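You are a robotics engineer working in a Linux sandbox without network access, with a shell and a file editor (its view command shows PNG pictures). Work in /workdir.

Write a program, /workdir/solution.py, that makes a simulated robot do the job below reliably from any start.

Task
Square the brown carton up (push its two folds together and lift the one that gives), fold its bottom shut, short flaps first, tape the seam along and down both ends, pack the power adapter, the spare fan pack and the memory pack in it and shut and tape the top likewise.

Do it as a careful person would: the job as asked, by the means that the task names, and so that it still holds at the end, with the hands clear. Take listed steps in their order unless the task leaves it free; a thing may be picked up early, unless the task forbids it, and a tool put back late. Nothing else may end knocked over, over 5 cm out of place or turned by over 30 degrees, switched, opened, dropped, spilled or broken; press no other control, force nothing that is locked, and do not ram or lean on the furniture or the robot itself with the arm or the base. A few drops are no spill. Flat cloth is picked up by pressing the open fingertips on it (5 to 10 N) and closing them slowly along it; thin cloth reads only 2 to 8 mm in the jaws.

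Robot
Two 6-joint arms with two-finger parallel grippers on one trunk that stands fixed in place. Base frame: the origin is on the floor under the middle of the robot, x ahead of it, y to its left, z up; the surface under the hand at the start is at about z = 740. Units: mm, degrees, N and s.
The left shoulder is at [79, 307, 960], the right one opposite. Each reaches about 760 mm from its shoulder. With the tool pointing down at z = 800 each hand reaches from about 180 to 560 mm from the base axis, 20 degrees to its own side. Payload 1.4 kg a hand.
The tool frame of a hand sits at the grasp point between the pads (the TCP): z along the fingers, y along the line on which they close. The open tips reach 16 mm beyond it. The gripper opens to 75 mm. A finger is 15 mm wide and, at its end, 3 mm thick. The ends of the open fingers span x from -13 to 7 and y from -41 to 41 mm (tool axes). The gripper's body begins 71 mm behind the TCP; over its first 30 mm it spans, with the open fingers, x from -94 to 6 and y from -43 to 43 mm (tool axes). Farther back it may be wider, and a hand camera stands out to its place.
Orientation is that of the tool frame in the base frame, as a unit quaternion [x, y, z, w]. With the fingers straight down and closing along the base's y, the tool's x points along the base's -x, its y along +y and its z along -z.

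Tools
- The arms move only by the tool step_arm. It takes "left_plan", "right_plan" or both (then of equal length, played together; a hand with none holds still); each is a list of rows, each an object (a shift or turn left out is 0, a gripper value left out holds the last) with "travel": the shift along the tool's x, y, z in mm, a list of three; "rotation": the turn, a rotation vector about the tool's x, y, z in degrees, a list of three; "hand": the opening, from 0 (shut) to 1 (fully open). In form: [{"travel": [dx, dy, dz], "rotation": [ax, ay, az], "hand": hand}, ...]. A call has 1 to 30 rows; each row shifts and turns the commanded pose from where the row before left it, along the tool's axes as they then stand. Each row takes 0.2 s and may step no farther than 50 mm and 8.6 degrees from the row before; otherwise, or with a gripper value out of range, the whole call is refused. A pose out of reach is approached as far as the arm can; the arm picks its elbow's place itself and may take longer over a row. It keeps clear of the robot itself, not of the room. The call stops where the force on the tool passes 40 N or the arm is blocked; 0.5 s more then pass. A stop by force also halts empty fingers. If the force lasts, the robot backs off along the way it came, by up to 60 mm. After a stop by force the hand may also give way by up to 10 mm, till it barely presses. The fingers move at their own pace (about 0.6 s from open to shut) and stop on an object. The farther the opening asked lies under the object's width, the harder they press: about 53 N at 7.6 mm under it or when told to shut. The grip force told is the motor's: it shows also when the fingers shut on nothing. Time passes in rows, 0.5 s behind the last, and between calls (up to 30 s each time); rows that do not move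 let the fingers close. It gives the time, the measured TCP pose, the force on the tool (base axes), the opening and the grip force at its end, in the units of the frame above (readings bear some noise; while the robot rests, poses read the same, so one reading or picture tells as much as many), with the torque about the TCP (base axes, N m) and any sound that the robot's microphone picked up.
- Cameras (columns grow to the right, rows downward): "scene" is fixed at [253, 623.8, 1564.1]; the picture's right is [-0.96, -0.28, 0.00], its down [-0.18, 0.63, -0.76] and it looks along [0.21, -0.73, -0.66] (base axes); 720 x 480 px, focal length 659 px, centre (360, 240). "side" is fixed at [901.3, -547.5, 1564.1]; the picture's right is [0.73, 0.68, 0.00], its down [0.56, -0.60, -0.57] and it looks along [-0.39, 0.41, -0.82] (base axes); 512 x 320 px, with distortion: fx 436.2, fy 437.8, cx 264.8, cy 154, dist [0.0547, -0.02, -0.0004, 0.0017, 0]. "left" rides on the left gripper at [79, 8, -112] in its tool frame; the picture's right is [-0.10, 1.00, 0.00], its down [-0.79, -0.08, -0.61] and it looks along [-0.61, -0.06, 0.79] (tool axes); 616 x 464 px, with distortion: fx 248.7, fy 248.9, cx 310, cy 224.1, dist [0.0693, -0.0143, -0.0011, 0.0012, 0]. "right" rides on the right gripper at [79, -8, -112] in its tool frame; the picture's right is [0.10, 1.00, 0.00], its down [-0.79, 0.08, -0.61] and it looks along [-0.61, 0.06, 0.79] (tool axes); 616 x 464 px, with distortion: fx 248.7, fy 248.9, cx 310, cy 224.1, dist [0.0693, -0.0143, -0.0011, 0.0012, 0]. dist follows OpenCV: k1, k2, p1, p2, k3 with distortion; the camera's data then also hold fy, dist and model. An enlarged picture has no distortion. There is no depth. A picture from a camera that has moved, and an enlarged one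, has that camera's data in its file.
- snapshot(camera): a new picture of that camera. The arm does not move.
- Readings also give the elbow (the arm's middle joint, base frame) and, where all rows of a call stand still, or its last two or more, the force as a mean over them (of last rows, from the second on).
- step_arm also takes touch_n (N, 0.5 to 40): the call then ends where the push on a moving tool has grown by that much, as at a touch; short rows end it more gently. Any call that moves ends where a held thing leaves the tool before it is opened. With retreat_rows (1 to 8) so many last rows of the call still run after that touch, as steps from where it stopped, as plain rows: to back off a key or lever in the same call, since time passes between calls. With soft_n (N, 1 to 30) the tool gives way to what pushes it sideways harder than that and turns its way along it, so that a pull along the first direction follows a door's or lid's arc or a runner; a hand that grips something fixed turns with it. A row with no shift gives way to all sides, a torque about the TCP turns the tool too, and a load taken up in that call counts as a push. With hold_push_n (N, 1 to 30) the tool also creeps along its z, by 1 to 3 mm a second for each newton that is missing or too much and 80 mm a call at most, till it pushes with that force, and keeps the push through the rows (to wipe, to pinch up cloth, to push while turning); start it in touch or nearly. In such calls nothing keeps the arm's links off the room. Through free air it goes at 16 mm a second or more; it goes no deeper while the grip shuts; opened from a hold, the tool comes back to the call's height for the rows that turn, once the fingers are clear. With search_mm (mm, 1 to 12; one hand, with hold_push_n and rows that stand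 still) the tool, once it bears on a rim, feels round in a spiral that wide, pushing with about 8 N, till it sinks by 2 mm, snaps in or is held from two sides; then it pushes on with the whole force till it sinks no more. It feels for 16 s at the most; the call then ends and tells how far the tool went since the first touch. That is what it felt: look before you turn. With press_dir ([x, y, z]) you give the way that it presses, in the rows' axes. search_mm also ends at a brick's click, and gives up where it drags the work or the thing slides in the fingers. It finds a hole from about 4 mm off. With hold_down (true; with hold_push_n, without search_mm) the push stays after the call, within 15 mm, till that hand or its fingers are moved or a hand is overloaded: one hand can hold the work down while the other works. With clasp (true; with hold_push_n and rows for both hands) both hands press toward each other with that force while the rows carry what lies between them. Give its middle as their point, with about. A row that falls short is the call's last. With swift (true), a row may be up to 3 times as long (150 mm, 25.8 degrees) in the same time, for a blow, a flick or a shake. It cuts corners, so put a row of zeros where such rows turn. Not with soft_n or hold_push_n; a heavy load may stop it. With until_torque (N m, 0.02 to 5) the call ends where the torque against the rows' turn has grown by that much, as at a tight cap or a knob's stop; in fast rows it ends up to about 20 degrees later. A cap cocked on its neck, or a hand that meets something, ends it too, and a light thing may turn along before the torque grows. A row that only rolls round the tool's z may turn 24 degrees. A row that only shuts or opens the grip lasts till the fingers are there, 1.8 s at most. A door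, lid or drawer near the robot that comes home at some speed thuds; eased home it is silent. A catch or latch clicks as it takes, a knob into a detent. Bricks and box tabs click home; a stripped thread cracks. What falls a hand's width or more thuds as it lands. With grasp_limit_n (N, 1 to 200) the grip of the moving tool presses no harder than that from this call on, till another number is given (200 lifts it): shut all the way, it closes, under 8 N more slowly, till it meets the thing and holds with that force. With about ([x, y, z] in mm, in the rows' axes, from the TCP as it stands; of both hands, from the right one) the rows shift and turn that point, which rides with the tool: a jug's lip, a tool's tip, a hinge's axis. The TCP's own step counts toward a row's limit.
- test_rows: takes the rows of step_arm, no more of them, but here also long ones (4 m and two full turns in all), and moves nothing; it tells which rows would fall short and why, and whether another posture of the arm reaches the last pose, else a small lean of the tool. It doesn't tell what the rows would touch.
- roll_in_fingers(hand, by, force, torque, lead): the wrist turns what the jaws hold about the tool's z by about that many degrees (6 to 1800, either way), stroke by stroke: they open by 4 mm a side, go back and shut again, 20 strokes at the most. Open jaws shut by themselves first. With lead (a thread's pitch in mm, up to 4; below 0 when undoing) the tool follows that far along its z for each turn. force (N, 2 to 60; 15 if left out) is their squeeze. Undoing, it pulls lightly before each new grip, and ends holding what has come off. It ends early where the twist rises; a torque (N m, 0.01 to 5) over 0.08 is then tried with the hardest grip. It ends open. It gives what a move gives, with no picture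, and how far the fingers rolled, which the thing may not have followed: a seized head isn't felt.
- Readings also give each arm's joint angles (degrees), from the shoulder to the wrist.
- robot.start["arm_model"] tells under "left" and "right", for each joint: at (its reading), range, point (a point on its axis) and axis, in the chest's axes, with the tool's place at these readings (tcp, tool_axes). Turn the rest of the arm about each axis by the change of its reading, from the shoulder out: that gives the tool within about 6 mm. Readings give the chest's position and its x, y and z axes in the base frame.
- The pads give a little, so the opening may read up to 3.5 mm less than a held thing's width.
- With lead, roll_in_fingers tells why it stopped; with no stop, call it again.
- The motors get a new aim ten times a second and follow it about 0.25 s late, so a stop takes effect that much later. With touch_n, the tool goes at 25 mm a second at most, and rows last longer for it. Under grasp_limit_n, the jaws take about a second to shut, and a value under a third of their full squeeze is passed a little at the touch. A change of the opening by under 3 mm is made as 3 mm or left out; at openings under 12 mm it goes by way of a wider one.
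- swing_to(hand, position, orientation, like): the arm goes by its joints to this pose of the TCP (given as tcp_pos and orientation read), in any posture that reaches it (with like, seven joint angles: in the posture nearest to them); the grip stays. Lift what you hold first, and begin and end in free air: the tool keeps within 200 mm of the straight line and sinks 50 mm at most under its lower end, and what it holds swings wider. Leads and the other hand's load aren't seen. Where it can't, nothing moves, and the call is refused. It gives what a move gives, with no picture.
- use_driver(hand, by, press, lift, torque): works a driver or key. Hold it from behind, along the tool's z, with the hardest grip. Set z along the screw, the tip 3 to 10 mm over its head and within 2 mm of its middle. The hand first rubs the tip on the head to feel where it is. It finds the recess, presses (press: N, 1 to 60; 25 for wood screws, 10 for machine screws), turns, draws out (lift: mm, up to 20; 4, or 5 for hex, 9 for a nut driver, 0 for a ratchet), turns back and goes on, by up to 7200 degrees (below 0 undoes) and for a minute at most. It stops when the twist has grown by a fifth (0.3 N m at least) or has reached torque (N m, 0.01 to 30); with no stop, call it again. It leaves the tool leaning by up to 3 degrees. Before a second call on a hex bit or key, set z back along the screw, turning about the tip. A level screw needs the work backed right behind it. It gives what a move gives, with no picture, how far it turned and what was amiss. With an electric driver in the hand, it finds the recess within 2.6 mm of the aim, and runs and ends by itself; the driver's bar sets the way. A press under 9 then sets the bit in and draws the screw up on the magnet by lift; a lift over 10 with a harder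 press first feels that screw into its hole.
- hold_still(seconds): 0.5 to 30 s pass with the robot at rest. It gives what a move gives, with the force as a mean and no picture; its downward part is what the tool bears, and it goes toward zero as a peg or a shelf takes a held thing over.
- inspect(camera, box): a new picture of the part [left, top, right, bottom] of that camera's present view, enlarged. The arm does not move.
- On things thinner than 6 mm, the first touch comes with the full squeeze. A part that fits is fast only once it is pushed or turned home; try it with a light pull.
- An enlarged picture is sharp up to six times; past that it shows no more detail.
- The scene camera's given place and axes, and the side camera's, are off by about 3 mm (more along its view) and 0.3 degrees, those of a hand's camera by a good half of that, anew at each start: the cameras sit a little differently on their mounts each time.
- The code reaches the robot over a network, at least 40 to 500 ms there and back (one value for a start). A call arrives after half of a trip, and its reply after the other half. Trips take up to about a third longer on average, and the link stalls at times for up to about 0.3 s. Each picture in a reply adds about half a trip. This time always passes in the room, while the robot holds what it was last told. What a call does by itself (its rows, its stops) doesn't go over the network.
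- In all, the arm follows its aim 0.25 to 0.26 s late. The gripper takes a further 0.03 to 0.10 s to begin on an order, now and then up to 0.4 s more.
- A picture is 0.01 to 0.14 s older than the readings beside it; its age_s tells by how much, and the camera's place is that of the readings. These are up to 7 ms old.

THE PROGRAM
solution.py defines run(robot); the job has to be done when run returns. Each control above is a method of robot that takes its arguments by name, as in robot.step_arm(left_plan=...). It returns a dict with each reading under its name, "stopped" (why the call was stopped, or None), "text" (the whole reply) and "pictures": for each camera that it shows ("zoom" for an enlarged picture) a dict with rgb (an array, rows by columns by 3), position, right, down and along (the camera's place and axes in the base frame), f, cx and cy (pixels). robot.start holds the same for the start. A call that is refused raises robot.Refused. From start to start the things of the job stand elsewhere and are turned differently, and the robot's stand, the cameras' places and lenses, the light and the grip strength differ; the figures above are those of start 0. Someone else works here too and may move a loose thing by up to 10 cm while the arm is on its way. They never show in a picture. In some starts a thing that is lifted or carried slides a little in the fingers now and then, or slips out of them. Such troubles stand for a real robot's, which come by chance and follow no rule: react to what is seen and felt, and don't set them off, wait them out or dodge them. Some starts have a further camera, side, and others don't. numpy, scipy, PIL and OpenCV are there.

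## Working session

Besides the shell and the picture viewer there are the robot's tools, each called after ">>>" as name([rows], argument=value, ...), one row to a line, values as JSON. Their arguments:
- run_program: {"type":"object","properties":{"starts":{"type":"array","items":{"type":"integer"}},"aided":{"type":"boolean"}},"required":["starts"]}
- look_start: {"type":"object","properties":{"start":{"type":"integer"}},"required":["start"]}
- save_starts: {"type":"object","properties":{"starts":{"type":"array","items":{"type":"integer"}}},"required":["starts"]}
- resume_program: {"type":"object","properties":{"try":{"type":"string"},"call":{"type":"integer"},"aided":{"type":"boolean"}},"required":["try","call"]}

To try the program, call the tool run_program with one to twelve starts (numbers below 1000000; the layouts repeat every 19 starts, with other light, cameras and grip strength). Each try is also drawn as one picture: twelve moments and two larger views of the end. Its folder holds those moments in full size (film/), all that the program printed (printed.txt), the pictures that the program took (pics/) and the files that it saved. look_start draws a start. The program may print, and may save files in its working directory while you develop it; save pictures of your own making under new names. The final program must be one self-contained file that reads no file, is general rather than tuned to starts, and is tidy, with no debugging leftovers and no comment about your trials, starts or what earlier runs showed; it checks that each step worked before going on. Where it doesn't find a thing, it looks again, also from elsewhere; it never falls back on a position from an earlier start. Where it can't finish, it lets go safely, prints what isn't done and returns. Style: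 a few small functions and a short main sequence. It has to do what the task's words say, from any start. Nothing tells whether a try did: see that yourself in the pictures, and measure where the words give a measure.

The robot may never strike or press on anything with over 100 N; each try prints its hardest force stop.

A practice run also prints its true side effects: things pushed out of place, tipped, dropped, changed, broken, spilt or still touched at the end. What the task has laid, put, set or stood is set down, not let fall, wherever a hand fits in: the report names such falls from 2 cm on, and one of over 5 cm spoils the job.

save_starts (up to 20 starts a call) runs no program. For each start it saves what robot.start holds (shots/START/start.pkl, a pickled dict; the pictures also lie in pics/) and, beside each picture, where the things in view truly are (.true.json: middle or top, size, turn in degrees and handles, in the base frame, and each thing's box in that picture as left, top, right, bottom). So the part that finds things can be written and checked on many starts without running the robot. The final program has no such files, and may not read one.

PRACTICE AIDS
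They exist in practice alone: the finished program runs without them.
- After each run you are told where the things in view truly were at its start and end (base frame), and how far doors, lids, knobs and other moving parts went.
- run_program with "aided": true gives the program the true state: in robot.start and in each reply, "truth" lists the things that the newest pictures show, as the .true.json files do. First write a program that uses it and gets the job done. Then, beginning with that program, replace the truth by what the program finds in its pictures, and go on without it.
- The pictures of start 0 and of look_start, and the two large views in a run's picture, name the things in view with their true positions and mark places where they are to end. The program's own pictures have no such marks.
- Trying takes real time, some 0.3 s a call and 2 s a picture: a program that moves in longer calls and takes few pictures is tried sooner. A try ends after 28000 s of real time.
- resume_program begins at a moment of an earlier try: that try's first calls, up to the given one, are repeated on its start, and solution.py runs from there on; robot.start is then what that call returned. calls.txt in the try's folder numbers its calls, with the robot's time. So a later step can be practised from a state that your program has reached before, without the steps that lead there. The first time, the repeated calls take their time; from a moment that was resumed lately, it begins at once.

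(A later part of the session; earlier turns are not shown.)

```bash
cd /workdir && cat src/c_vision.py
```

```text
# ---------------------------------------------------------------- pictures

class SceneCamera:
    name, SPREAD, PLAY = 'scene', (3, 3, 4, 0.3, 0.3, 0.3), np.full(6, 0.03)

    def __init__(self):
        self.errors = np.zeros(6)

    def correct(self, change):
        self.errors = self.errors + change

    @staticmethod
    def camera(given, errors):
        return nudged(given, errors)


class View:
    """A picture without lens distortion, and which of its pixels are free of the robot and of other things."""

    def __init__(self, eye, picture):
        axes = np.column_stack([picture['right'], picture['down'], picture['along']])
        self.eye, self.given = eye, pose(picture['position'], Rotation.from_matrix(axes).as_matrix())
        self.place = eye.camera(self.given, eye.errors)
        self.f = np.array([picture['f'], picture.get('fy', picture['f'])], float)
        self.centre = np.array([picture['cx'], picture['cy']]) - 0.5
        height, width = picture['rgb'].shape[:2]
        K = np.array([[self.f[0], 0, self.centre[0]], [0, self.f[1], self.centre[1]], [0, 0, 1]])
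        u, v = cv2.initUndistortRectifyMap(K, np.array(picture.get('dist', np.zeros(5))), None, K, (width, height), cv2.CV_32FC1)
        self.rgb = cv2.GaussianBlur(cv2.remap(picture['rgb'].astype(np.float32), u, v, cv2.INTER_LINEAR), (0, 0), 0.7)
        self.inside = ((u > 1) & (v > 1) & (u < width - 2) & (v < height - 2)).astype(np.float32)
        self.free, self.ground = self.inside.copy(), np.median(self.rgb, (0, 1))

    def pixels(self, local):
        return local[..., :2] / np.maximum(local[..., 2:], 5.0) * self.f + self.centre

    def project(self, points):
        return self.pixels(apply(inv(self.place), points))

    def hide(self, corners, spread):
        """Mark what a convex thing covers as not seen."""
        local = apply(inv(self.place), corners)
        if local[:, 2].max() > 20:
            hull = cv2.convexHull(np.clip(self.pixels(local), -5000, 5000).astype(np.int32))
            cv2.fillConvexPoly(self.free, hull, 0)
            cv2.polylines(self.free, [hull], True, 0, 2 * spread + 1)

    def hide_arm(self, arm):
        for part in hand_parts(arm.name, arm.width)[:3 if arm is self.eye else 4]:
            self.hide(apply(arm.place, part), 5)
        frames = link_frames(arm.name, arm.q)
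        spine = [mount(arm.name), *(apply(frames[k], p) for k, p in ((0, (0, 0, 0)), (1, (0, 0, 0)), (1, (-60, 0, 0)), (2, (0, 0, 0)),
                                                                     (3, (0, 0, 0)), (5, (-44, 0, -135))))]
        for a, b in zip(spine, spine[1:]):
            for middle in apply(inv(self.place), np.linspace(a, b, 8)):
                if middle[2] > 40 and arm is not self.eye:
                    cv2.circle(self.free, np.int32(self.pixels(middle)).tolist(), int(58 * self.f[0] / middle[2]), 0, -1)
        if arm is self.eye:
            self.free[int(self.centre[1] + 0.3 * self.f[1]):] = 0

    def tint(self):
        """Logarithms of red, green and blue against the board's."""
        return np.moveaxis(np.log((self.rgb + 8) / (self.ground + 8)).astype(np.float32), -1, 0)


def sample(image, pixels):
    flat = np.asarray(pixels, np.float32).reshape(-1, pixels.shape[-2], 2)
    return cv2.remap(image, flat[..., 0], flat[..., 1], cv2.INTER_LINEAR).reshape(pixels.shape[:-1] + image.shape[2:])


def commonest(colours):
    logs = np.log(colours + 8)
    logs -= 0.8 * logs.mean(1, keepdims=True)
    alike = cdist(logs, logs) < 0.06
    return np.median(colours[alike[alike.sum(1).argmax()]], 0)


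def ramp(value, low, high):
    return np.clip((value - low) / (high - low), 0, 1).astype(np.float32)


# Each of these gives how much each pixel looks like a part of the thing, and how much like that thing alone.

def carton_colours(view):
    r, _, b = np.moveaxis(view.rgb, -1, 0)
    brown = ramp((r - b) / (r + b + 12), -0.04, 0.3)
    return brown, brown


def gun_colours(view):
    r, g, _ = np.moveaxis(view.rgb, -1, 0)
    return carton_colours(view)[0], ramp((r - g) / (r + g + 12), 0.17, 0.3)


def board_colours(view):
    _, g, b = view.tint()
    grey = ramp(b + 3 * (b - g), -0.8, 0.25)
    return grey, 0.25 * grey


def black_colours(view):
    r, g, b = view.tint()
    dark = ramp(-np.maximum(np.maximum(r, g), b), 0.15, 1.0)
    return dark, dark


def printed_colours(view, ink):
    r, g, b = view.tint()
    return np.maximum(ink, np.maximum(ramp(r + g + b, 0.2, 1.4), ramp(r - b, 0.04, 0.25))), ink


def blue_colours(view):
    r, g, b = view.tint()
    return printed_colours(view, ramp(np.minimum(b - r, 2.5 * (b - g)), 0.1, 0.6))


def green_colours(view):
    r, g, b = view.tint()
    return printed_colours(view, ramp(np.minimum(g - r, g - b), 0.05, 0.3))


def outline(view, parts, outlined=None, spacing=3.5):
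    """Points on the outline of convex parts (corners in the camera's frame), as shares between two corners, with outward normals.

    Parts after the first outlined ones only hide these."""
    hulls, ends, shares, normals, first = [], [np.zeros((0, 2), int)], [np.zeros(0)], [np.zeros((0, 2))], 0
    for corners in parts:
        if corners[:, 2].min() > 15:
            pixels = view.pixels(corners)
            order = cv2.convexHull(pixels.astype(np.float32), returnPoints=False)[:, 0]
            sides = np.roll(pixels[order], -1, 0) - pixels[order]
            lengths = np.linalg.norm(sides, axis=1) + 1e-9
            outward = sides[:, ::-1] * (1, -1) / lengths[:, None]
            run = np.r_[0, np.cumsum(np.minimum(lengths, 600))]
            at = np.arange(spacing / 2, run[-1], spacing)
            k = np.searchsorted(run, at) - 1
            hulls.append((outward, (pixels[order] * outward).sum(1), first + len(corners)))
            ends.append(first + np.c_[order[k], np.roll(order, -1)[k]])
            shares.append((at - run[k]) / np.diff(run)[k])
            normals.append(outward[k])
        first += len(corners)
    ends, shares, normals = np.vstack(ends), np.concatenate(shares)[:, None], np.vstack(normals)
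    pixels = outline_pixels(view, parts, ends, shares)
    keep = (pixels > 2).all(1) & (pixels < np.array(view.free.shape[::-1]) - 3).all(1) & (ends[:, 0] < sum(map(len, parts[:outlined])))
    for (outward, limits, last), out in itertools.product(hulls, (0.3, 2.0, 5.0)):
        keep &= ((pixels + out * normals) @ outward.T - limits).max(1) > 0.6 * (ends[:, 0] >= last)
    return ends[keep], shares[keep], normals[keep]


def outline_pixels(view, parts, ends, shares):
    corners = np.vstack(parts)
    return view.pixels(corners[ends[:, 0]] * (1 - shares) + corners[ends[:, 1]] * shares)


def edges_near(view, likeness, pixels, normals, reach):
    """Along each normal: how far off the thing's edge is, and how clear it is (below 0 where it is hidden)."""
    steps = np.arange(-reach - 4, reach + 4.1, 0.5)
    lines = pixels[:, None] + steps[:, None] * normals[:, None]
    kernel = np.r_[np.linspace(0.5, 1, 8), 0, -np.linspace(1, 0.5, 8)][None] / 6
    drop = cv2.filter2D(sample(likeness, lines), -1, kernel)[:, 8:-8]
    clear = cv2.erode(sample(view.free, lines), np.ones((1, 13)))[:, 8:-8] > 0.99
    steps = steps[8:-8]
    peaks = clear & (drop >= np.roll(drop, 1, 1)) & (drop >= np.roll(drop, -1, 1))
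    peaks[:, [0, -1]] = False
    score = np.where(peaks, drop * (1 - 0.5 * (steps / reach) ** 2), 0)
    best = np.clip(score.argmax(1), 1, len(steps) - 2)
    a, b, c = (drop[np.arange(len(best)), best + k] for k in (-1, 0, 1))
    offset = steps[best] + np.clip(0.25 * (a - c) / np.minimum(a - 2 * b + c, -1e-6), -0.25, 0.25)
    return offset, np.where(clear[:, len(steps) // 2], np.where(score.max(1) > 0, b, 0), -1)


Fit = collections.namedtuple('Fit', 'change covariance share count')


def fit_outline(view, thing, shape, expected):
    """Find the change x, of expected covariance, at which the parts shape(x) match the picture."""
    likeness, prior, x = thing.colours(view)[0], inv(expected), np.zeros(len(expected))
    for reach in (28, 22, 16, 12, 9, 6, 4, 4):
        parts = shape(x)
        ends, shares, normals = outline(view, parts, thing.outlined)
        if len(ends) < 8:
            return Fit(x, expected, 0.0, 0)
        pixels = outline_pixels(view, parts, ends, shares)
        J = np.column_stack([((outline_pixels(view, shape(x + 0.05 * e), ends, shares) - pixels) * normals).sum(1) / 0.05
                             for e in np.eye(len(x))])
        offset, clearness = edges_near(view, likeness, pixels, normals, reach)
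        trust, step = ramp(clearness, 0.1, 0.4), np.zeros(len(x))
        for scale in reach * np.array([0.6, 0.4, 0.3, 0.2, 0.2]):
            miss = offset - J @ step
            weight = trust / (1 + (miss / scale) ** 2) ** 2 / (1.3 + 0.35 * reach) ** 2
            information = J.T @ (J * weight[:, None]) + prior
            step = np.linalg.solve(information, J.T @ (weight * offset) - prior @ x)
        x = x + step
    count = int(((np.abs(miss) < 2.0) & (trust > 0.3)).sum())
    return Fit(x, inv(information), count / max((clearness >= 0).sum(), 1), count)


def likely_places(view, thing, middle, values, reach, cell_size=4):
    """The best few places for a thing: its outline is slid over the picture as that falls on the level of its middle."""
    likeness, mark = thing.colours(view)
    steps = np.arange(-reach - thing.radius - 30, reach + thing.radius + 30, cell_size)
    grid = middle[:3, 3] + np.stack(np.broadcast_arrays(steps[None], steps[:, None], 0), -1)
    pixels = view.project(grid)
    free = sample(view.free, pixels) * (apply(inv(view.place), grid)[..., 2] > 30)
    evidence, marked = ((sample(image, pixels) * free).astype(np.float32) for image in (likeness - 0.5, mark))
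    distance = np.linalg.norm(grid - middle[:3, 3], axis=-1)
    allowed = thing.cell.on_board(grid, -130 if thing.fallen else -30) & (distance < reach)
    turns, scores = [nudged(middle, np.r_[np.zeros(5), yaw]) for yaw in thing.yaws], []
    for T in turns:
        stamp = np.zeros((int(2 * thing.radius + 120) // cell_size | 1,) * 2, np.float32)
        for part in thing.parts(values)[:thing.outlined]:
            rays = apply(T, part) - view.place[:3, 3]
            shadow = view.place[:3, 3] + rays * (middle[2, 3] - view.place[2, 3]) / np.minimum(rays[:, 2:], -20) - middle[:3, 3]
            cv2.fillConvexPoly(stamp, cv2.convexHull(np.int32(np.round(shadow[:, :2] / cell_size + len(stamp) // 2))), 1)
        areas = stamp, stamp - cv2.erode(stamp, np.ones((7, 7))), cv2.dilate(stamp, np.ones((7, 7))) - stamp
        whole, inner, outer = (area / max(area.sum(), 1) for area in areas)
        edged, filled = cv2.filter2D(evidence, -1, inner - outer, borderType=0), cv2.filter2D(marked, -1, whole, borderType=0)
        scores.append(np.where(allowed & (filled > 0.08), edged + filled - 0.03 * distance / reach, -1))
    scores, places = np.array(scores), []
    while len(places) < 4 and scores.max() > 0.15:
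        k, row, column = np.unravel_index(scores.argmax(), scores.shape)
        places.append(pose(grid[row, column], turns[k][:3, :3]))
        scores[max(k - 1, 0):k + 2, max(row - 6, 0):row + 7, max(column - 6, 0):column + 7] = -1
    return places


# ---------------------------------------------------------------- the things

TOP = 748.0
FOUND = np.array([20, 20, 0.7, 0.4, 0.4, 10])
ROLLER = np.array([141.5, -50.5, 0])
LYING = np.array([[0, 0, -1.0], [1, 0, 0], [0, -1, 0]])


def lying_at(thing, x, y, yaw=0.0, tilt=np.eye(3)):
    """The pose of a thing that rests on the board."""
    return flat_pose(x, y, TOP - (np.vstack(thing.parts()) @ tilt[2]).min(), yaw) @ pose(R=tilt)


class Thing:
    """A thing with the corners of its convex parts in its own frame. Its place is None while it is not known.

    Its guesses are other pairs of place and values that it may have, till a view tells them apart."""

    outlined, RESTS = None, [np.eye(3), rot(X, 90)]

    def __init__(self, cell, name, colours, shape, yaws, weight=0.0, middle=(0, 0, 0)):
        self.cell, self.name, self.colours, self.shape, self.yaws = cell, name, colours, shape, yaws
        self.weight, self.middle = weight, middle
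        self.place, self.values, self.guesses, self.fallen = None, np.zeros(0), [], False

    def parts(self, values=None):
        return self.shape

    def skin(self, values=None):
        return np.vstack([part[::len(part) // 20 * 2 + 1] for part in self.parts(values)])

    @property
    def radius(self):
        return np.linalg.norm(self.skin(), axis=1).max()

    def box(self):
        return box_around(self.place, self.skin())

    def matches(self, fit):
        return fit.share > {self.cell.board: 0.55, self.cell.gun: 0.63}.get(self, 0.7) and fit.count > 22

    def offset(self, place, values):
        """How far a guess lies from what is believed."""
        return cdist(apply(place, self.skin(values)), apply(self.place, self.skin())).min(1).max()

    def expect(self, spread, *guesses):
        (self.place, self.values), *self.guesses = guesses
        self.cell.belief.reset(self, spread)

    def fall(self, place):
        """It may have come to rest in any of its ways, or lean on something."""
        self.expect((20, 20, 7, 11, 11, 10), *[(lying_at(self, *place[:2, 3], heading(place), R), self.values) for R in self.RESTS])

    def correct(self, change):
        if self.place is not None:
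            self.place, self.values = nudged(self.place, change), self.values + change[6:]


class Gun(Thing):
    """Its x runs from the handle to the nose and its z along the reel's hub. Its parts are reel, roller, handle and the plate under them,
    which only hides the others."""

    outlined = 3
    RESTS = [rot(Y, pitch) @ rot(X, roll) for pitch, roll in ((0, 0), (0, 180), (-21, -90), (-6, 90), (-12, -50), (-12, -130), (18, 0), (18, 180))]

    def __init__(self, cell):
        handle = np.vstack([block((-152, -29, -13), (-23, -7, 14)), block((-152, -26, -16), (-23, -10, 17))])
        plate = np.array([(x, y, z) for x, y in ((-40, -40), (-40, 14), (72, 14), (150, -50), (143, -60)) for z in (-29, -27)])
        shape = [drum(36, 9, 54, -24, 26), drum(*ROLLER[:2], 12, -24, 24, 8), handle, plate]
        super().__init__(cell, 'tape gun', gun_colours, shape, range(0, 360, 12), 5.2, (20, -5, -3))


class Carton(Thing):
    """Its values are the skew (0 when square) and the angles of the flaps: left, right, front, back at +Z, then at -Z."""

    def __init__(self, cell):
        super().__init__(cell, 'carton', carton_colours, None, range(-36, 37, 6))
        self.values = np.r_[88.0, np.zeros(8)]

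    @property
    def lies(self):
        return abs(self.place[2, 2]) < 0.5

    @property
    def floored(self):
        """Whether the flaps at -Z are shut."""
        return min(self.values[7:]) > 60

    @property
    def depth(self):
        return 47 if self.floored else 121

    def fall(self, place):
        """It may stand or lie now, and be skewed."""
        x, y, yaw, skews = *place[:2, 3], heading(place), (0,) if self.floored else (3, 20, 45, 88)
        guesses = [(flat_pose(x, y, TOP + self.depth, yaw), skew) for skew in skews[:2]]
        guesses += [(flat_pose(x, y, TOP + 3.5 + 75 * cos(skew), yaw - 90) @ pose(R=LYING), skew) for skew in skews]
        self.expect(np.r_[20, 20, 3, 1, 1, 10, 8, np.full(8, 5.0)], *[(T, np.r_[skew, self.values[1:]]) for T, skew in guesses])

    def parts(self, values=None):
        skew, *flaps = self.values if values is None else values
        across, parts = np.array([sin(skew), cos(skew), 0]), []
        for k, (middle, way, length, height) in enumerate(((110 * X, across, 75, 41.5), (-110 * X, -across, 75, 41.5),
                                                           (75 * across, -X, 110, 45.5), (-75 * across, X, 110, 45.5))):
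            out = np.array([way[1], -way[0], 0])
            middle = middle + 1.75 * out
            parts.append(middle + CORNERS @ np.array([length * way, 1.75 * out, height * Z]))
            for up, fold in ((Z, flaps[k]), (-Z, flaps[k + 4])):
                along, face = cos(fold) * up - sin(fold) * out, cos(fold) * out + sin(fold) * up
                parts.append(middle + height * up + 38 * along + CORNERS @ np.array([(length - 2) * way, 1.75 * face, 38 * along]))
        return parts


class Belief:
    """A Kalman filter over the errors of arms and cameras and the places of things."""

    def __init__(self):
        self.spans, self.covariance = {}, np.zeros((0, 0))

    def reset(self, item, spread):
        if item not in self.spans:
            self.spans[item] = len(self.covariance) + np.arange(len(spread))
            self.covariance = np.pad(self.covariance, (0, len(spread)))
        self.covariance[self.spans[item]] = self.covariance[:, self.spans[item]] = 0
        self.loosen(item, spread)

    def loosen(self, item, spread):
        span = self.spans[item][:len(spread)]
        self.covariance[span, span] += np.square(spread)

    def link(self, view, thing, place):
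        """How a thing's look in a picture hangs on all that is estimated, and the covariance to expect of that look."""
        eye = view.eye
        J = np.column_stack([nudge_between(place, view.place @ inv(eye.camera(view.given, eye.errors + 0.01 * e)) @ place) / 0.01
                             for e in np.eye(len(eye.errors))])
        A = np.zeros((len(self.spans[thing]), len(self.covariance)))
        A[:, self.spans[thing]], A[:6, self.spans[eye]] = np.eye(len(A)), J
        expected = A @ self.covariance @ A.T + 1e-4 * np.eye(len(A))
        expected[:6, :6] += J * eye.PLAY ** 2 @ J.T
        return A, expected

    def fit(self, view, thing, place, values):
        def shape(x):
            T = inv(view.place) @ nudged(place, x)
            return [apply(T, part) for part in thing.parts(values + x[6:])]
        return fit_outline(view, thing, shape, self.link(view, thing, place)[1])

    def best_fits(self, view, thing, guesses):
        """Fit, place and values of each guess that suits a view about as well as the best match, in the order given.

        A view that shows little of the thing rules out little."""
        fits = [(self.fit(view, thing, *guess), *guess) for guess in guesses]
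        scores = [fit.share ** 3 * fit.count for fit, *_ in fits]
        best = max([score for (fit, *_), score in zip(fits, scores) if thing.matches(fit)], default=math.inf)
        return [fit for fit, score in zip(fits, scores) if score > np.clip(best - 8, 0.5 * best, 0.85 * best)]

    def update(self, view, thing, fit):
        A, expected = self.link(view, thing, thing.place)
        gain = self.covariance @ A.T @ inv(expected)
        self.covariance -= gain @ (expected - fit.covariance) @ gain.T
        for item, span in self.spans.items():
            item.correct(gain[span] @ fit.change)
        view.place = view.eye.camera(view.given, view.eye.errors)
```

```bash
cd /workdir && cat src/d_cell.py src/e_look.py
```

```text
# ---------------------------------------------------------------- the work cell

BOARD_SHAPE = [block((-180, y, -1), (180, y + 220, 0)) for y in (-440, -220, 0, 220)]
PACKS = (('fan pack', blue_colours, (85, 56, 26)), ('power adapter', black_colours, (108, 46, 30)), ('memory pack', green_colours, (92, 44, 20)))
FELL_SHORT = r'(\w+) hand out of reach.*?row (\d+).*?short by ([\d.]+) mm'
RAN_EMPTY = r'row (\d+) \((\w+).*left the tool'


class Cell:
    """The robot and the things before it."""

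    def __init__(self, robot):
        self.robot, self.last, self.gun_home = robot, robot.start, None
        self.dice = np.random.default_rng(0)
        self.arms = {name: Arm(self, name) for name in SIDE}
        self.left, self.right, self.scene = self.arms['left'], self.arms['right'], SceneCamera()
        self.board = Thing(self, 'board', board_colours, BOARD_SHAPE, range(-12, 13, 4))
        self.carton, self.gun = Carton(self), Gun(self)
        self.packs = [Thing(self, name, colours, [CORNERS * size / 2], range(0, 180, 15), 1.0) for name, colours, size in PACKS]
        self.belief = Belief()
        for eye in (self.left, self.right, self.scene):
            self.belief.reset(eye, eye.SPREAD)
        for thing in [self.board, self.carton, self.gun] + self.packs:
            self.belief.reset(thing, np.r_[FOUND, np.full(len(thing.values), 2.0)])

    def send(self, paths, widths, options):
        """One call of the robot. It ends at a row that falls short, and after a stop both arms aim at where they are."""
        aims = {arm: arm.aims(path) for arm, path in paths.items()}
        try:
            self.last = self.robot.step_arm(**{arm.name + '_plan': plan_for(aims[arm], widths.get(arm)) for arm in aims}, **options)
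        except self.robot.Refused as refusal:
            raise Trouble(f'a move was refused: {refusal}')
        short = {name: (int(row), float(lack)) for name, row, lack in re.findall(FELL_SHORT, self.last['text'])}
        row = min([row for row, _ in short.values()], default=-1)
        for arm, T in aims.items():
            share = short[arm.name][1] / (math.dist(T[row, :3, 3], T[row - 1, :3, 3]) + 0.01) if arm.name in short else 0
            arm.was_told(between(T[row], T[row - 1], min(share, 1)))
        for arm in self.arms.values() if self.last['stopped'] else ():
            arm.was_told(arm.reading)
        return self.last['stopped'] or ('out of reach' if short else '')

    def play(self, paths, widths, **options):
        """Run equally long paths of joint angles, one set a row. A stop is trouble, unless it only tells that jaws ran empty as meant."""
        if joint_margin(np.array(list(paths.values()))).min() < 0:
            raise Trouble('a hand cannot reach its aim')
        first = 0
        while first < len(next(iter(paths.values()))):
            stop = self.send({arm: path[first:first + 30] for arm, path in paths.items()}, widths, options)
            emptied = re.search(RAN_EMPTY, stop)
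            for arm in self.arms.values():
                if arm.held and (emptied and emptied[2] == arm.name or arm.held is not self.carton and arm.width < 8):
                    arm.lose_hold()
            if stop and not emptied:
                raise Trouble(f'a move was stopped: {stop}')
            first += int(emptied[1]) - 1 if emptied else 30

    def move(self, goals, step=30.0, turn=7.0, widths=None, **options):
        """Move one or both hands straight through the poses given for them."""
        paths = {arm: [arm.aim] for arm in goals}
        for poses in zip(*goals.values()):
            legs = [(path, path[-1], T) for path, T in zip(paths.values(), poses)]
            rows = int(max(rows_between(A, B, step, turn) for _, A, B in legs)) + 1
            for path, A, B in legs:
                path += [between(A, B, (k + 1) / rows) for k in range(rows)]
        self.play({arm: arm.joints(np.array(path[1:])) for arm, path in paths.items()}, widths or {}, **options)

    def loose_things(self):
        held = [arm.held for arm in self.arms.values()]
        return [thing for thing in [self.carton, self.gun] + self.packs if thing.place is not None and thing not in held]

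    def obstacles(self, but=()):
        """Boxes round the table, the robot's stand, the card that leans behind the board, and the things."""
        boxes = [box_around(np.eye(4), points) for points in (block((-500, -2000, 0), (2000, 2000, TOP)), BEAM, POLE)]
        if self.board.place is not None:
            foot = pose((290 if self.gun.fallen else 197, 0, 0), rot(Y, 24))
            boxes.append(box_around(self.board.place @ foot, block((0, -230, -50), (300, 450, 380))))
        return boxes + [thing.box() for thing in self.loose_things() if thing not in but]

    def on_board(self, points, margin):
        if self.board.place is None:
            return np.ones(np.shape(points)[:-1], bool)
        return (np.abs(apply(inv(self.board.place), points)[..., :2]) < (180 - margin, 440 - margin)).all(-1)

    def view(self, eye):
        self.last = {**self.last, **self.robot.snapshot(camera=eye.name)}
        return self.prepared(eye, self.last['pictures'][eye.name])

    def prepared(self, eye, picture):
        """The view of a picture, with the robot marked in it and the board's colour taken from it."""
        view = View(eye, picture)
        view.hide(BEAM, 2)
        for arm in self.arms.values():
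            view.hide_arm(arm)
            if arm.held is not None:
                arm.held.place = arm.place @ inv(arm.hold)
        view.inside = view.free
        return view

    def single_out(self, view, thing):
        view.free = view.inside.copy()
        for other in [self.carton] if thing is self.gun else [self.carton, self.gun] + self.packs:
            if other is not thing and other.place is not None:
                view.hide(apply(other.place, other.skin()), 3)
        if self.board.place is not None:
            spots = np.stack(np.meshgrid(np.arange(-160, 161, 16), np.arange(-420, 421, 20), 0), -1)[:, :, 0]
            pixels = view.project(apply(self.board.place, spots))
            colours = sample(view.rgb, pixels)[sample(view.free, pixels) > 0.99]
            if len(colours) > 10:
                view.ground = commonest(colours)

    def see(self, view, thing, near=None, reach=160):
        """Measure a thing in a view, and search round about if it is not clearly where it was believed.

        Returns how far off the thing may still be, as seen from that camera: without bound if it was not seen."""
        self.single_out(view, thing)
        guesses = [] if thing.place is None else [(thing.place, thing.values)] + thing.guesses
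        fits = self.belief.best_fits(view, thing, guesses)
        if reach and (not fits or thing.guesses and fits[0][0].share < 0.9):
            before = self.belief.covariance.copy()
            self.belief.loosen(thing, FOUND)
            fits = self.belief.best_fits(view, thing, [fit[1:] for fit in fits] + [
                (T, values) for place, values in guesses or [(near, thing.values)]
                for T in likely_places(view, thing, place if near is None or thing.guesses else near, values, reach)]) or fits
            if not fits:
                self.belief.covariance = before
        if not fits:
            return math.inf
        (fit, thing.place, thing.values), *rivals = fits
        self.belief.update(view, thing, fit)
        rivals = [(nudged(place, rival.change), values + rival.change[6:]) for rival, place, values in rivals]
        thing.guesses = [rival for rival in rivals if thing.offset(*rival) > 25][:3]
        x, y, *_, yaw = np.diag(fit.covariance)[:6]
        return math.sqrt(x + y + yaw * (thing.radius / 57) ** 2)


# ---------------------------------------------------------------- looking for things

TURNS = np.array([rot(Z, way) @ rot(Y, lean) @ rot(Z, roll - way) @ DOWN for lean in range(0, 76, 15)
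                  for way in np.linspace(0, 360, 1 + lean // 3, endpoint=False) for roll in range(0, 360, 20)])
SIGHT = unit((-0.22, 0, 1))
SURE = 4.0
PUSHED = (8, 8, 0.5, 0.3, 0.3, 4)


def outlooks(arm, target, distance):
    """The free joint angles at which the hand's camera faces the target, from this far or, if there are but few, from nearer and farther."""
    q = np.zeros((0, 6))
    for share in (1, 0.8, 1.25, 0.65, 1.5):
        more = arm.joints(pose(target, TURNS) @ pose(-share * distance * SIGHT - (79, 0, -112)))
        more = more[joint_margin(more) > 8]
        q = np.vstack([q, more[arm.clearance(more) > 20]]) if len(more) else q
        if len(q) > 25:
            break
    return q


def viewpoint(arm, thing, target, distance, tried=(), along=None):
    """Joint angles from which the hand's camera has a free view of the target: near by, but unlike those tried."""
    q = outlooks(arm, target, distance)
    if len(q) == 0:
        raise Trouble(f'the {arm.name} hand cannot get a view of the {thing.name}')
    eyes = apply(arm.tool(q), (79, 0, -112))
    rays = np.linspace(eyes, target, 10)[:-1]
    others, radii = arm.other.balls(arm.other.q)
    gaps = [(cdist(rays.reshape(-1, 3), others) - radii - 40).min(1).reshape(rays.shape[:-1])]
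    gaps += [box_gap(rays, box) - 15 for box in arm.cell.obstacles(but=[thing])[1:]]
    cost = np.linalg.norm((q - arm.order) * LEVERS, axis=1) + 30 * np.maximum(-np.min(gaps, (0, 1)), 0)
    cost += 100 * np.maximum(35 - arm.clearance(q), 0) + 40 * arm.cell.dice.random(len(q))
    cost += 2500 * (1 - (target - eyes) @ unit(-Z if along is None else along) / np.linalg.norm(target - eyes, axis=1))
    for earlier in tried:
        cost += 15 * np.maximum(80 - np.linalg.norm((q - earlier) * (1, 1, 1, 1, 1.5, 0.6), axis=1), 0)
    return q[cost.argmin()]


def find(arm, thing, distance=260, along=None, sure=SURE, spot=(0, 0, 0)):
    """Look with a hand's camera, from one place after another, till the thing's place is known well. Returns the last view."""
    cell, tried = arm.cell, []
    cell.belief.loosen(thing, PUSHED)
    spots = itertools.cycle(SIDE[arm.name] * np.array([(70, 320, 0), (-40, 300, 0), (0, 0, 0), (0, -250, 0)]))
    for attempt in range(8):
        near, away = thing.place, distance + 20 * attempt
        if near is None or (attempt > 3 and thing is not cell.carton):
            near, away = lying_at(thing, *apply(cell.board.place, next(spots))[:2]), 420
        tried.append(viewpoint(arm, thing, apply(near, spot), away, tried, along))
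        arm.go(arm.tool(tried[-1]))
        view = cell.view(arm)
        doubt = cell.see(view, thing, near, 380 if thing.fallen else 280)
        spot_packs(cell, view, near)
        if doubt < sure:
            return view
        if doubt == math.inf and thing.fallen:
            thing.fall(thing.place)
        if attempt % 2:
            cell.see(cell.view(cell.scene), thing, near, 450)
    raise Trouble(f'the {thing.name} is not found')


def spot_packs(cell, view, near):
    """Search a view for the packs whose places are not known."""
    for pack in cell.packs:
        if pack.place is None:
            cell.see(view, pack, lying_at(pack, *near[:2, 3]), 480)


def glance(thing, *eyes):
    """Measure a thing anew with cameras that stay where they are. Tells whether one of them saw it."""
    cell = thing.cell
    cell.belief.loosen(thing, PUSHED)
    return min(cell.see(cell.view(eye), thing) for eye in eyes) < 2.5 * SURE


def approach(thing, width, goals):
    """Bring hands to the places that goals() gives by a thing, and follow the thing if it has been moved meanwhile."""
    cell, settled = thing.cell, False
    for _ in range(5):
        before, arms = (thing.place, thing.values), goals()
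        for arm, T in arms.items():
            arm.go(T, None if arm.held else width)
        if settled:
            return
        seen = glance(thing, cell.scene, *arms)
        if not seen:
            find(next(iter(arms)), thing, 220 + 0.8 * thing.radius)
        settled = thing.offset(*before) < 15
        if seen and settled:
            return
    raise Trouble(f'the {thing.name} does not lie still')


def check_hold(arm):
    """Measure how the held thing sits in the jaws. Tells whether it is still about where it was gripped."""
    cell, thing = arm.cell, arm.held
    cell.belief.reset(thing, np.full(6 + len(thing.values), 5.0))
    seen = cell.see(cell.view(arm), thing, reach=0) < 3 * SURE
    if seen:
        arm.hold = inv(thing.place) @ arm.place
    return seen


def rest(arm):
    """Go out of the way."""
    arm.go(pose((290, 400 * SIDE[arm.name], 990), rot(Z, 20 * SIDE[arm.name]) @ DOWN))
    arm.anchor()


def find_flat_carton(cell):
    """Search the table before the robot with the scene camera, then with the hands' cameras."""
    near, tried = pose((450, -150, TOP + 6), LYING), []
    view = cell.view(cell.scene)
    for arm in (cell.right, cell.left) * 3:
        if cell.see(view, cell.carton, near, 350) < 10:
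            return
        tried.append(viewpoint(arm, cell.carton, near[:3, 3], 420, tried))
        arm.go(arm.tool(tried[-1]))
        view = cell.view(arm)
        if cell.see(view, cell.carton, near, 350) > 10:
            rest(arm)
            view = cell.view(cell.scene)
    raise Trouble('the carton is not found')


def calibrate(arm, looks=4):
    """Look at the flat carton from many sides, which shows the errors of the arm's readings."""
    cell, tried, seen = arm.cell, [], 0
    while seen < looks:
        if len(tried) > 2 * looks:
            raise Trouble(f'the {arm.name} camera does not see the carton')
        tried.append(viewpoint(arm, cell.carton, cell.carton.place[:3, 3], 340, tried, (0.3, -0.3 * SIDE[arm.name], -1)))
        arm.go(arm.tool(tried[-1]))
        view = cell.view(arm)
        seen += cell.see(view, cell.carton) < SURE
        cell.see(view, cell.board)
        spot_packs(cell, view, cell.board.place)


def survey(cell):
    find_flat_carton(cell)
    cell.board.place = flat_pose(*cell.carton.place[:2, 3], TOP, 0)
    cell.belief.reset(cell.board, (40, 40, 0.5, 0.1, 0.1, 4))
    for arm in (cell.left, cell.right):
        rest(arm)
    view = cell.view(cell.scene)
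    cell.see(view, cell.board)
    cell.see(view, cell.gun, lying_at(cell.gun, *cell.board.place[:2, 3]), 480)
    spot_packs(cell, view, cell.board.place)
    for arm, things in ((cell.right, [cell.gun]), (cell.left, cell.packs)):
        calibrate(arm)
        for thing in things:
            find(arm, thing, 300, sure=1.5 * SURE)
        rest(arm)
```

```bash
cd /workdir && cat src/f_square.py src/f_turn.py src/g_flaps.py
```

```text
# ---------------------------------------------------------------- squaring the carton and standing it up

def touch(arm, frame, R, point, force=(0, 0, 0)):
    """The aim with which the finger tips push with a force at a point. The tool's axes R, point and force are in a frame."""
    return arm.pushing(arm.eased(frame @ tip_at(point, R)), frame[:3, :3] @ force, (0, 0, 12))


def under(carton):
    """Level frame on the board under the middle of the wall on which the carton lies; y runs to the left along that wall."""
    skew = carton.values[0]
    x, y, _ = apply(carton.place, (75 * sin(skew), 75 * cos(skew), 0))
    return flat_pose(x, y, TOP, heading(carton.place) - 90)


def expect_skews(carton, wall, *skews):
    guesses = [(wall @ pose((0, 0, 3.5), LYING) @ pose((-75 * sin(s), -75 * cos(s), 0)), np.r_[s, np.zeros(8)]) for s in skews]
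    carton.expect(np.r_[8, 12, 3, 0.4, 0.4, 4, 8, np.full(8, 2.0)], *guesses)


def at_left_fold(arm, wall, opened, force=0.0, off=0.0, lift=0.0):
    """The left finger at its fold. With its tip on the board, it first leans so as to meet the fold at the height of the crease."""
    lean = np.interp(opened, (35, 80), (33, 43))
    return touch(arm, wall, aim((0.22, -sin(lean), -cos(lean)), -X), (-5, 112.5 + off, 1.5 + lift), (0, -0.75 * force, -min(3 + 0.35 * force, 9)))


def at_right_fold(arm, wall, lean, opened, force=0.0, off=0.0, lift=0.0):
    """The right finger's flank at its fold, when the wall below that fold has risen by this angle.

    Near square the finger leans over the fold and presses down too, so that the carton does not slide when the left one leaves."""
    lean, depth = np.interp(opened, (50, 85), (lean, -35)), np.interp(opened, (2, 45), (8.5, 15))
    slope, down = max(opened, 90 - lean, 90), np.interp(opened, (2, 5, 70, 90, 105, 130), (2, 0, 0, 7, 7, 4)) * (force > 0)
    point = np.array([-5, -110 - 150 * cos(opened), 3.5 + 150 * sin(opened) + lift])
    point += depth * np.array([0, cos(slope), -sin(slope)]) - (4 + off) * np.array([0, sin(slope), cos(slope)])
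    return touch(arm, wall, aim((0.15, sin(lean), -cos(lean)), -X), point, (0, force, -down))


def push_folds(cell, lean, force):
    """The left finger stands at the left fold; the right one pushes the right fold toward it and lifts it as it gives.

    As the creases spring back, it goes on well past square."""
    left, right, carton = cell.left, cell.right, cell.carton
    start = np.clip(90 - carton.values[0], 2, 90)
    approach(carton, 0, lambda: {left: at_left_fold(left, under(carton), start, 0, 20, 70),
                                 right: at_right_fold(right, under(carton), lean, start, 0, 20, 70)})
    wall = under(carton)
    expect_skews(carton, wall, 0, 15, 30, 55, 88)

    def push(*stages, off=0, lift=0):
        cell.move({left: [at_left_fold(left, wall, *stage, off, lift) for stage in stages],
                   right: [at_right_fold(right, wall, lean, *stage, off, lift) for stage in stages]}, step=8, turn=4)
    push((start, 0), off=14)
    if start < 20:
        push((start, 4), (start, 9), *[(max(a, start), force) for a in (5, 12, 24)], (35, 0.7 * force), (45, 0.4 * force))
        if np.linalg.norm(left.tip - right.tip) > 360:
            push((20, 6), (2, 5), (2, 0))
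            push((2, 0), off=15, lift=60)
            return
    push(*[(a, 3) for a in np.linspace(max(start, 55), 94, 5)])
    left.move(at_left_fold(left, wall, 94, 0, 8, 8), at_left_fold(left, wall, 94, 0, 150, 130), step=20)
    right.move(*[at_right_fold(right, wall, lean, a, 2.5) for a in np.linspace(100, 138, 6)], step=8)
    right.stay(15)
    right.move(*[at_right_fold(right, wall, lean, a) for a in np.linspace(138, 80, 8)], step=8)
    right.move(at_right_fold(right, wall, lean, 80, 0, 20, 60))


def station(cell):
    """Where the carton is to stand while it is shut and taped: on the board and within easy reach of both hands."""
    x, y, _ = cell.board.place[:3, 3]
    ahead, aside = max(min(x - 350, 22), x - 470), np.clip(-290 - y, 0, 45)
    return flat_pose(400 + ahead, -130 + 0.55 * ahead - aside, TOP + cell.carton.depth, 133)


def flap_grip(arm, carton, goal):
    """The easiest hold on the upper flap of the lying carton, the hand's place before that flap, and its place once it has bent it up."""
    def grip(slant, bend):
        hold, hinge = tip_at((0, -76.7, 88), aim(-cos(slant) * Z - sin(slant) * X, X - Z)), pose((0, -76.7, 45.5))
        bent = carton.place @ hinge @ pose(R=rot(X, bend)) @ inv(hinge) @ hold
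        return hold, pose(carton.place[:3, :3] @ (45, 0, 72) - 10 * Z) @ bent, bent

    def ease(grip):
        hold, before, bent = grip
        way = [before, bent, between(raised(bent, 80), raised(goal @ hold, 50), 0.5), goal @ hold]
        return min(joint_margin(arm.joints(np.array(way))).min(), 12) - 0.3 * angle(-bent[2, 2], 1) - 0.1 * abs(angle(-hold[0, 2], -hold[2, 2]) - 52)
    return max((grip(slant, bend) for slant in range(20, 71, 8) for bend in (20, 27, 35, 45)), key=ease)


def stand_up(cell):
    """Lift the carton by its upper flap and stand it at the station with that flap's end upward."""
    arm, carton, goal = cell.left, cell.carton, station(cell)
    approach(carton, 60, lambda: {arm: flap_grip(arm, carton, goal)[1]})
    hold, before, bent = flap_grip(arm, carton, goal)
    arm.move(raised(bent, -15), step=12)
    arm.move(bent, width=0, step=4, grasp_limit_n=40)
    arm.stay(4)
    if not 1.5 < arm.width < 7:
        arm.stay(4, 60)
        arm.move(before, step=15)
        raise Trouble('the flap is not gripped')
    arm.carry(carton, hold)
    hanging = bent @ inv(hold)
    hanging[2, 3] = goal[2, 3] + 74
    arm.move(*[between(hanging, raised(goal, 60), t) @ hold for t in np.linspace(0, 1, 5)], step=12, turn=4)
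    check_hold(arm)
    set_down(arm, goal)


def set_down(arm, place):
    """Stand the carton level and without pressing on it, which would skew it."""
    carton, T = arm.held, place @ arm.hold
    arm.move(raised(T, 30), step=12, turn=4)
    arm.move(raised(T, 4), step=5)
    carton.fall(place)
    arm.carry(None)
    arm.stay(4, 40)
    arm.move(pose(place[:3, :3] @ (45, 0, 72)) @ T, step=15)


def look_over(cell):
    """Measure the carton anew, from the side that shows its skew if it lies."""
    return find(cell.left, cell.carton, *((340, (1, -0.4, -1), 0.7 * SURE) if cell.carton.lies else (380, (0.5, -0.6, -1))))


def set_up(cell):
    carton, pushes = cell.carton, iter(((3, 22), (0, 24), (3, 24), (6, 25), (-3, 26), (3, 27), (8, 27), (0, 27)))
    while carton.lies:
        push = next(pushes, None)
        if push is None:
            raise Trouble('the carton does not stay square and stand')
        if carton.values[0] < 3:
            stand_up(cell)
        else:
            push_folds(cell, *push)
            rest(cell.right)
        look_over(cell)


# ---------------------------------------------------------------- sliding and turning the carton between two finger tips

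FINGER_AXES = {'left': aim((-1, 0, -1), Y) @ rot(Z, 15), 'right': rot(X, -55) @ aim((sin(34), 0, -cos(34)), Y) @ rot(Z, 160)}


def footing(T):
    """Level frame on the board under a pose."""
    return flat_pose(*T[:2, 3], TOP, heading(T))


def finger_axes(arm, way):
    """The lean of a finger, round the line between both tips, that leaves its arm most room along a way."""
    R = rot(X, (0, 10, -10, 20, -20, 30, 40)) @ FINGER_AXES[arm.name]
    q = arm.joints(np.array([T @ tip_at(SIDE[arm.name] * gap * X, R) for T in way for gap in (114, 145)]))
    gaps = arm.clearance(q, 0, arm.cell.obstacles(but=[arm.cell.carton])).min(0)
    return R[(np.minimum(joint_margin(q).min(0), 12) + 2 * np.minimum(gaps, 20)).argmax()]


def clasp(cell, way, outcome):
    """Clasp the carton's ends between the corners of two finger tips, on which it can swing, and move it.

    way() gives the poses for the point midway between the tips; outcome() the carton's place and values to expect."""
    carton, axes = cell.carton, {arm: finger_axes(arm, way()) for arm in cell.arms.values()}

    def tips(*stages):
        return {arm: [touch(arm, T, R, SIDE[arm.name] * gap * X, (-SIDE[arm.name] * force, 0, force / 16)) for T, gap, force in stages]
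                for arm, R in axes.items()}
    approach(carton, 0, lambda: {arm: T for arm, (T,) in tips((raised(way()[0], 25), 148, 0)).items()})
    first, *_, last = poses = way()
    carton.expect(np.r_[10, 15, 0.7, 0.6, 0.6, 5, 2, np.full(8, 4.0)], outcome(), (carton.place, carton.values))
    cell.move(tips((first, 135, 0), (first, 114, 0), *[(T, 114, 8) for T in poses]), step=6)
    cell.move(tips((raised(last, 2), 114, 0), (raised(last, 10), 140, 0), (raised(last, 60), 148, 0)), step=8)
    rest(cell.right)


def recentre(cell):
    """Slide the carton back to the station if it has strayed."""
    carton, goal = cell.carton, footing(station(cell))
    stray = inv(goal) @ footing(carton.place)
    if np.linalg.norm(stray[:2, 3]) > 35 or abs(heading(stray)) > 7:
        clasp(cell, lambda: [raised(between(footing(carton.place), goal, t), 78 if carton.floored else 98) for t in np.linspace(0, 1, 4)],
              lambda: (station(cell), carton.values))
        look_over(cell)
        rest(cell.left)


def tip_over(cell):
    """Lift the carton near its front wall, so that it swings round, and lay it on its back wall."""
    carton, goal = cell.carton, footing(station(cell)) @ flat_pose(-5, -10, 0, -22)

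    def way():
        lift = [footing(carton.place) @ pose((0, y, height)) for y, height in ((55, 103), (55, 118), (48, 135), (35, 155), (20, 180))]
        return lift + [raised(goal, height) for height in (175, 131)]
    clasp(cell, way, lambda: (goal @ pose((0, -18, 78.5), rot(X, -90)), np.r_[-carton.values[0], carton.values[[5, 6, 8, 7, 1, 2, 4, 3]]]))


def turn_over(cell):
    carton = cell.carton
    for _ in range(5):
        look_over(cell)
        if carton.lies:
            stand_up(cell)
        elif carton.floored:
            return
        else:
            tip_over(cell)
    raise Trouble('the carton does not turn over')


# ---------------------------------------------------------------- shutting the flaps

STAGES = ((0, 0, 0, 0), (30, 0, 0, 0), (92, 0, 0, 0), (92, 42, 0, 0), (92, 85, 50, 0), (92, 85, 0, 50), (92, 85, 50, 50), (90, 90, 90, 90))
FLAPS_MOVED = np.r_[6, 6, 0.7, 0.6, 0.6, 3, 3, np.full(4, 10.0), np.full(4, 2.0)]


def at(arm, R, point, force=(0, 0, 0)):
    """As touch, in the carton's frame."""
    carton = arm.cell.carton
    return touch(arm, carton.place, R, point + X * point[1] * sin(carton.values[0]), force)


def tip_height(arm):
    """The finger tips' z in the carton's frame."""
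    return apply(inv(arm.cell.carton.place), arm.tip)[2]


def with_flaps(carton, flaps, first=1):
    """A guess at the carton with other angles for its flaps, from the first-named of its values on."""
    return carton.place, np.r_[carton.values[:first], flaps, carton.values[first + np.size(flaps):]]


def expect_flaps(carton, *choices, first=1):
    carton.expect(FLAPS_MOVED, *[with_flaps(carton, flaps, first) for flaps in choices])


def look_at_flaps(cell):
    """Look the carton over and see how far its flaps are folded, which only such a whole view can tell."""
    carton = cell.carton
    if not carton.lies:
        carton.guesses += [with_flaps(carton, flaps) for flaps in STAGES]
        cell.belief.loosen(carton, FLAPS_MOVED)
    rest(cell.right)
    look_over(cell)


def wedge(arm, R, out, fold, along, slope=41, inset=22, lean=22):
    """The aim that holds a flap at an angle by a steep push on its edge, which does not shift the light carton.

    out is the way that the flap's wall faces; slope is that of the finger's flank, inset how far the tip lies past the edge."""
    hinge, spring = (111.75 * out + 41.5 * Z, 240) if out[0] else (76.7 * out + 45.5 * Z, 420)
    flank, lean = max(fold, slope), np.clip(90 - fold, 0, lean)
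    point = hinge + 76 * (Z * cos(fold) - out * sin(fold)) + along * np.abs(np.cross(out, Z))
    point += inset * (out * sin(flank) - Z * cos(flank)) + 4 * (out * cos(flank) + Z * sin(flank))
    force = spring * np.clip(0.4 + fold / 25, 0, 1) / ((76 if fold < slope else 76 - inset) * max(sin(fold + lean), 0.3))
    return at(arm, R, point, -force * (out * sin(lean) + Z * cos(lean)))


def fold_short(cell, out):
    """The right finger folds a short flap down and lets it spring back. Tells whether it went down."""
    arm, carton, R = cell.right, cell.carton, aim(0.47 * out + (0, -0.05, -1), Y)
    index, sprung = (1, 30) if out[0] > 0 else (2, 42)
    approach(carton, 0, lambda: {arm: at(arm, R, 138 * out + (0, 15, 165))})
    arm.move(at(arm, R, 140 * out + (0, 15, 105)), step=15)
    arm.move(*[wedge(arm, R, out, fold, 15) for fold in np.arange(0, 91, 7.5)], step=8)
    folded = tip_height(arm) < 80
    arm.move(wedge(arm, R, out, 70, 15), at(arm, R, 100 * out + (0, 15, 100)), at(arm, R, 105 * out + (0, 15, 160)), step=15)
    expect_flaps(carton, max(carton.values[index], sprung) if folded else 0, sprung, first=index)
    return folded


def crease_left_flap(cell):
    """Push the left flap down into the carton and pinch it against its wall, so that it springs back no further than level."""
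    arm, R, creased = cell.right, aim(-Z, Y), False

    def jaws(x, z, force=0):
        return at(arm, R, (x, 22, z), (0, 0, -force))
    approach(cell.carton, 75, lambda: {arm: jaws(146, 160)})
    arm.move(jaws(146, 100), step=15)
    arm.move(jaws(120, 88), jaws(102, 72, 2), jaws(98, 58, 3), jaws(96, 45, 4), jaws(96, 25, 4), step=8)
    if tip_height(arm) < 36:
        arm.move(jaws(96, 5, 4), step=8)
        for width in (45, 10):
            arm.move(*[jaws(116 - width / 2, 3, 4)] * 4, step=4, width=width, grasp_limit_n=30)
        creased = tip_height(arm) < 15 and arm.width < 16
        arm.move(*[jaws(96, 10)] * 3, step=8, width=75)
    arm.move(jaws(96, 50), jaws(100, 155), step=12)
    expect_flaps(cell.carton, 92 if creased else 30)
    return creased


def spread_long_flaps(cell):
    """Bend both long flaps outward at once, for one that leans in bars the short flaps."""
    axes = {cell.left: aim((-1.2, 0.2, -1), Y) @ rot(Z, 70), cell.right: aim((0.2, -0.6, -1), Y) @ rot(Z, 90)}

    def tips(*stages):
        return {arm: [at(arm, R, -SIDE[arm.name] * y * Y + z * Z, -SIDE[arm.name] * force * Y) for y, z, force in stages] for arm, R in axes.items()}
    rest(cell.right)
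    approach(cell.carton, 0, lambda: {arm: T for arm, (T,) in tips((44, 155, 0)).items()})
    cell.move(tips((44, 100, 0), (62, 100, 1), (87, 100, 6), (50, 100, 0), (44, 155, 0)), step=8)


def fold_long(cell, out):
    """The left finger folds a long flap down and stays on it. Returns the poses by which it leaves."""
    arm, R = cell.left, aim(0.45 * out + (-0.8, 0, -0.42), -Z)
    folds = [wedge(arm, R, out, fold, 55, 58, 20, 16) for fold in np.arange(0, 91, 7.5)]
    arm.go(at(arm, R, 101 * out + (65, 0, 165)), 0)
    arm.move(at(arm, R, 103 * out + (55, 0, 125)), step=15)
    arm.move(*folds, step=8)
    if not 38 < tip_height(arm) < 65:
        raise Trouble('a long flap does not go down')
    return folds[8], at(arm, R, 50 * out + (55, 0, 115)), at(arm, R, 40 * out + (100, 0, 155))


def fold_long_flaps(cell):
    """While the left finger folds each long flap, the right one holds down the flap that was folded before it."""
    left, right, carton, R = cell.left, cell.right, cell.carton, aim((0, -0.3, -1), Y)
    look_over(cell)
    approach(carton, 0, lambda: {right: at(right, R, (-95, -22, 160))})
    right.move(at(right, R, (-95, -22, 110)), step=15)
    right.move(*[wedge(right, R, -X, fold, -22, 0, 18) for fold in (40, 60, 80, 95)], step=8)
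    leaving = fold_long(cell, Y)
    right.move(at(right, R, (-60, -22, 70)), at(right, R, (-60, 25, 70)), wedge(right, R, Y, 90, -60, 0, 24), step=10)
    left.move(*leaving, step=10)
    left.move(*fold_long(cell, -Y), step=10)
    right.move(at(right, R, (-60, 38, 75)), at(right, R, (-60, 50, 150)), step=10)
    expect_flaps(carton, (92, 85, 50, 50))


def shut_flaps(cell):
    """Fold the short flaps, then the long ones over them. These stay ajar till they are taped.

    A short flap jams in a skewed carton, but squares it as it springs back."""
    for turn in range(7):
        skew, _, _, *long = cell.carton.values[:5]
        if min(long) > 38:
            return
        recentre(cell)
        rest(cell.left)
        begun = max(long) > 28
        if not begun and abs(skew) > 5 + turn:
            fold_short(cell, X)
        elif begun or fold_short(cell, X) and crease_left_flap(cell) and fold_short(cell, -X):
            fold_long_flaps(cell)
        else:
            spread_long_flaps(cell)
        look_at_flaps(cell)
    raise Trouble('the flaps do not stay folded')
```

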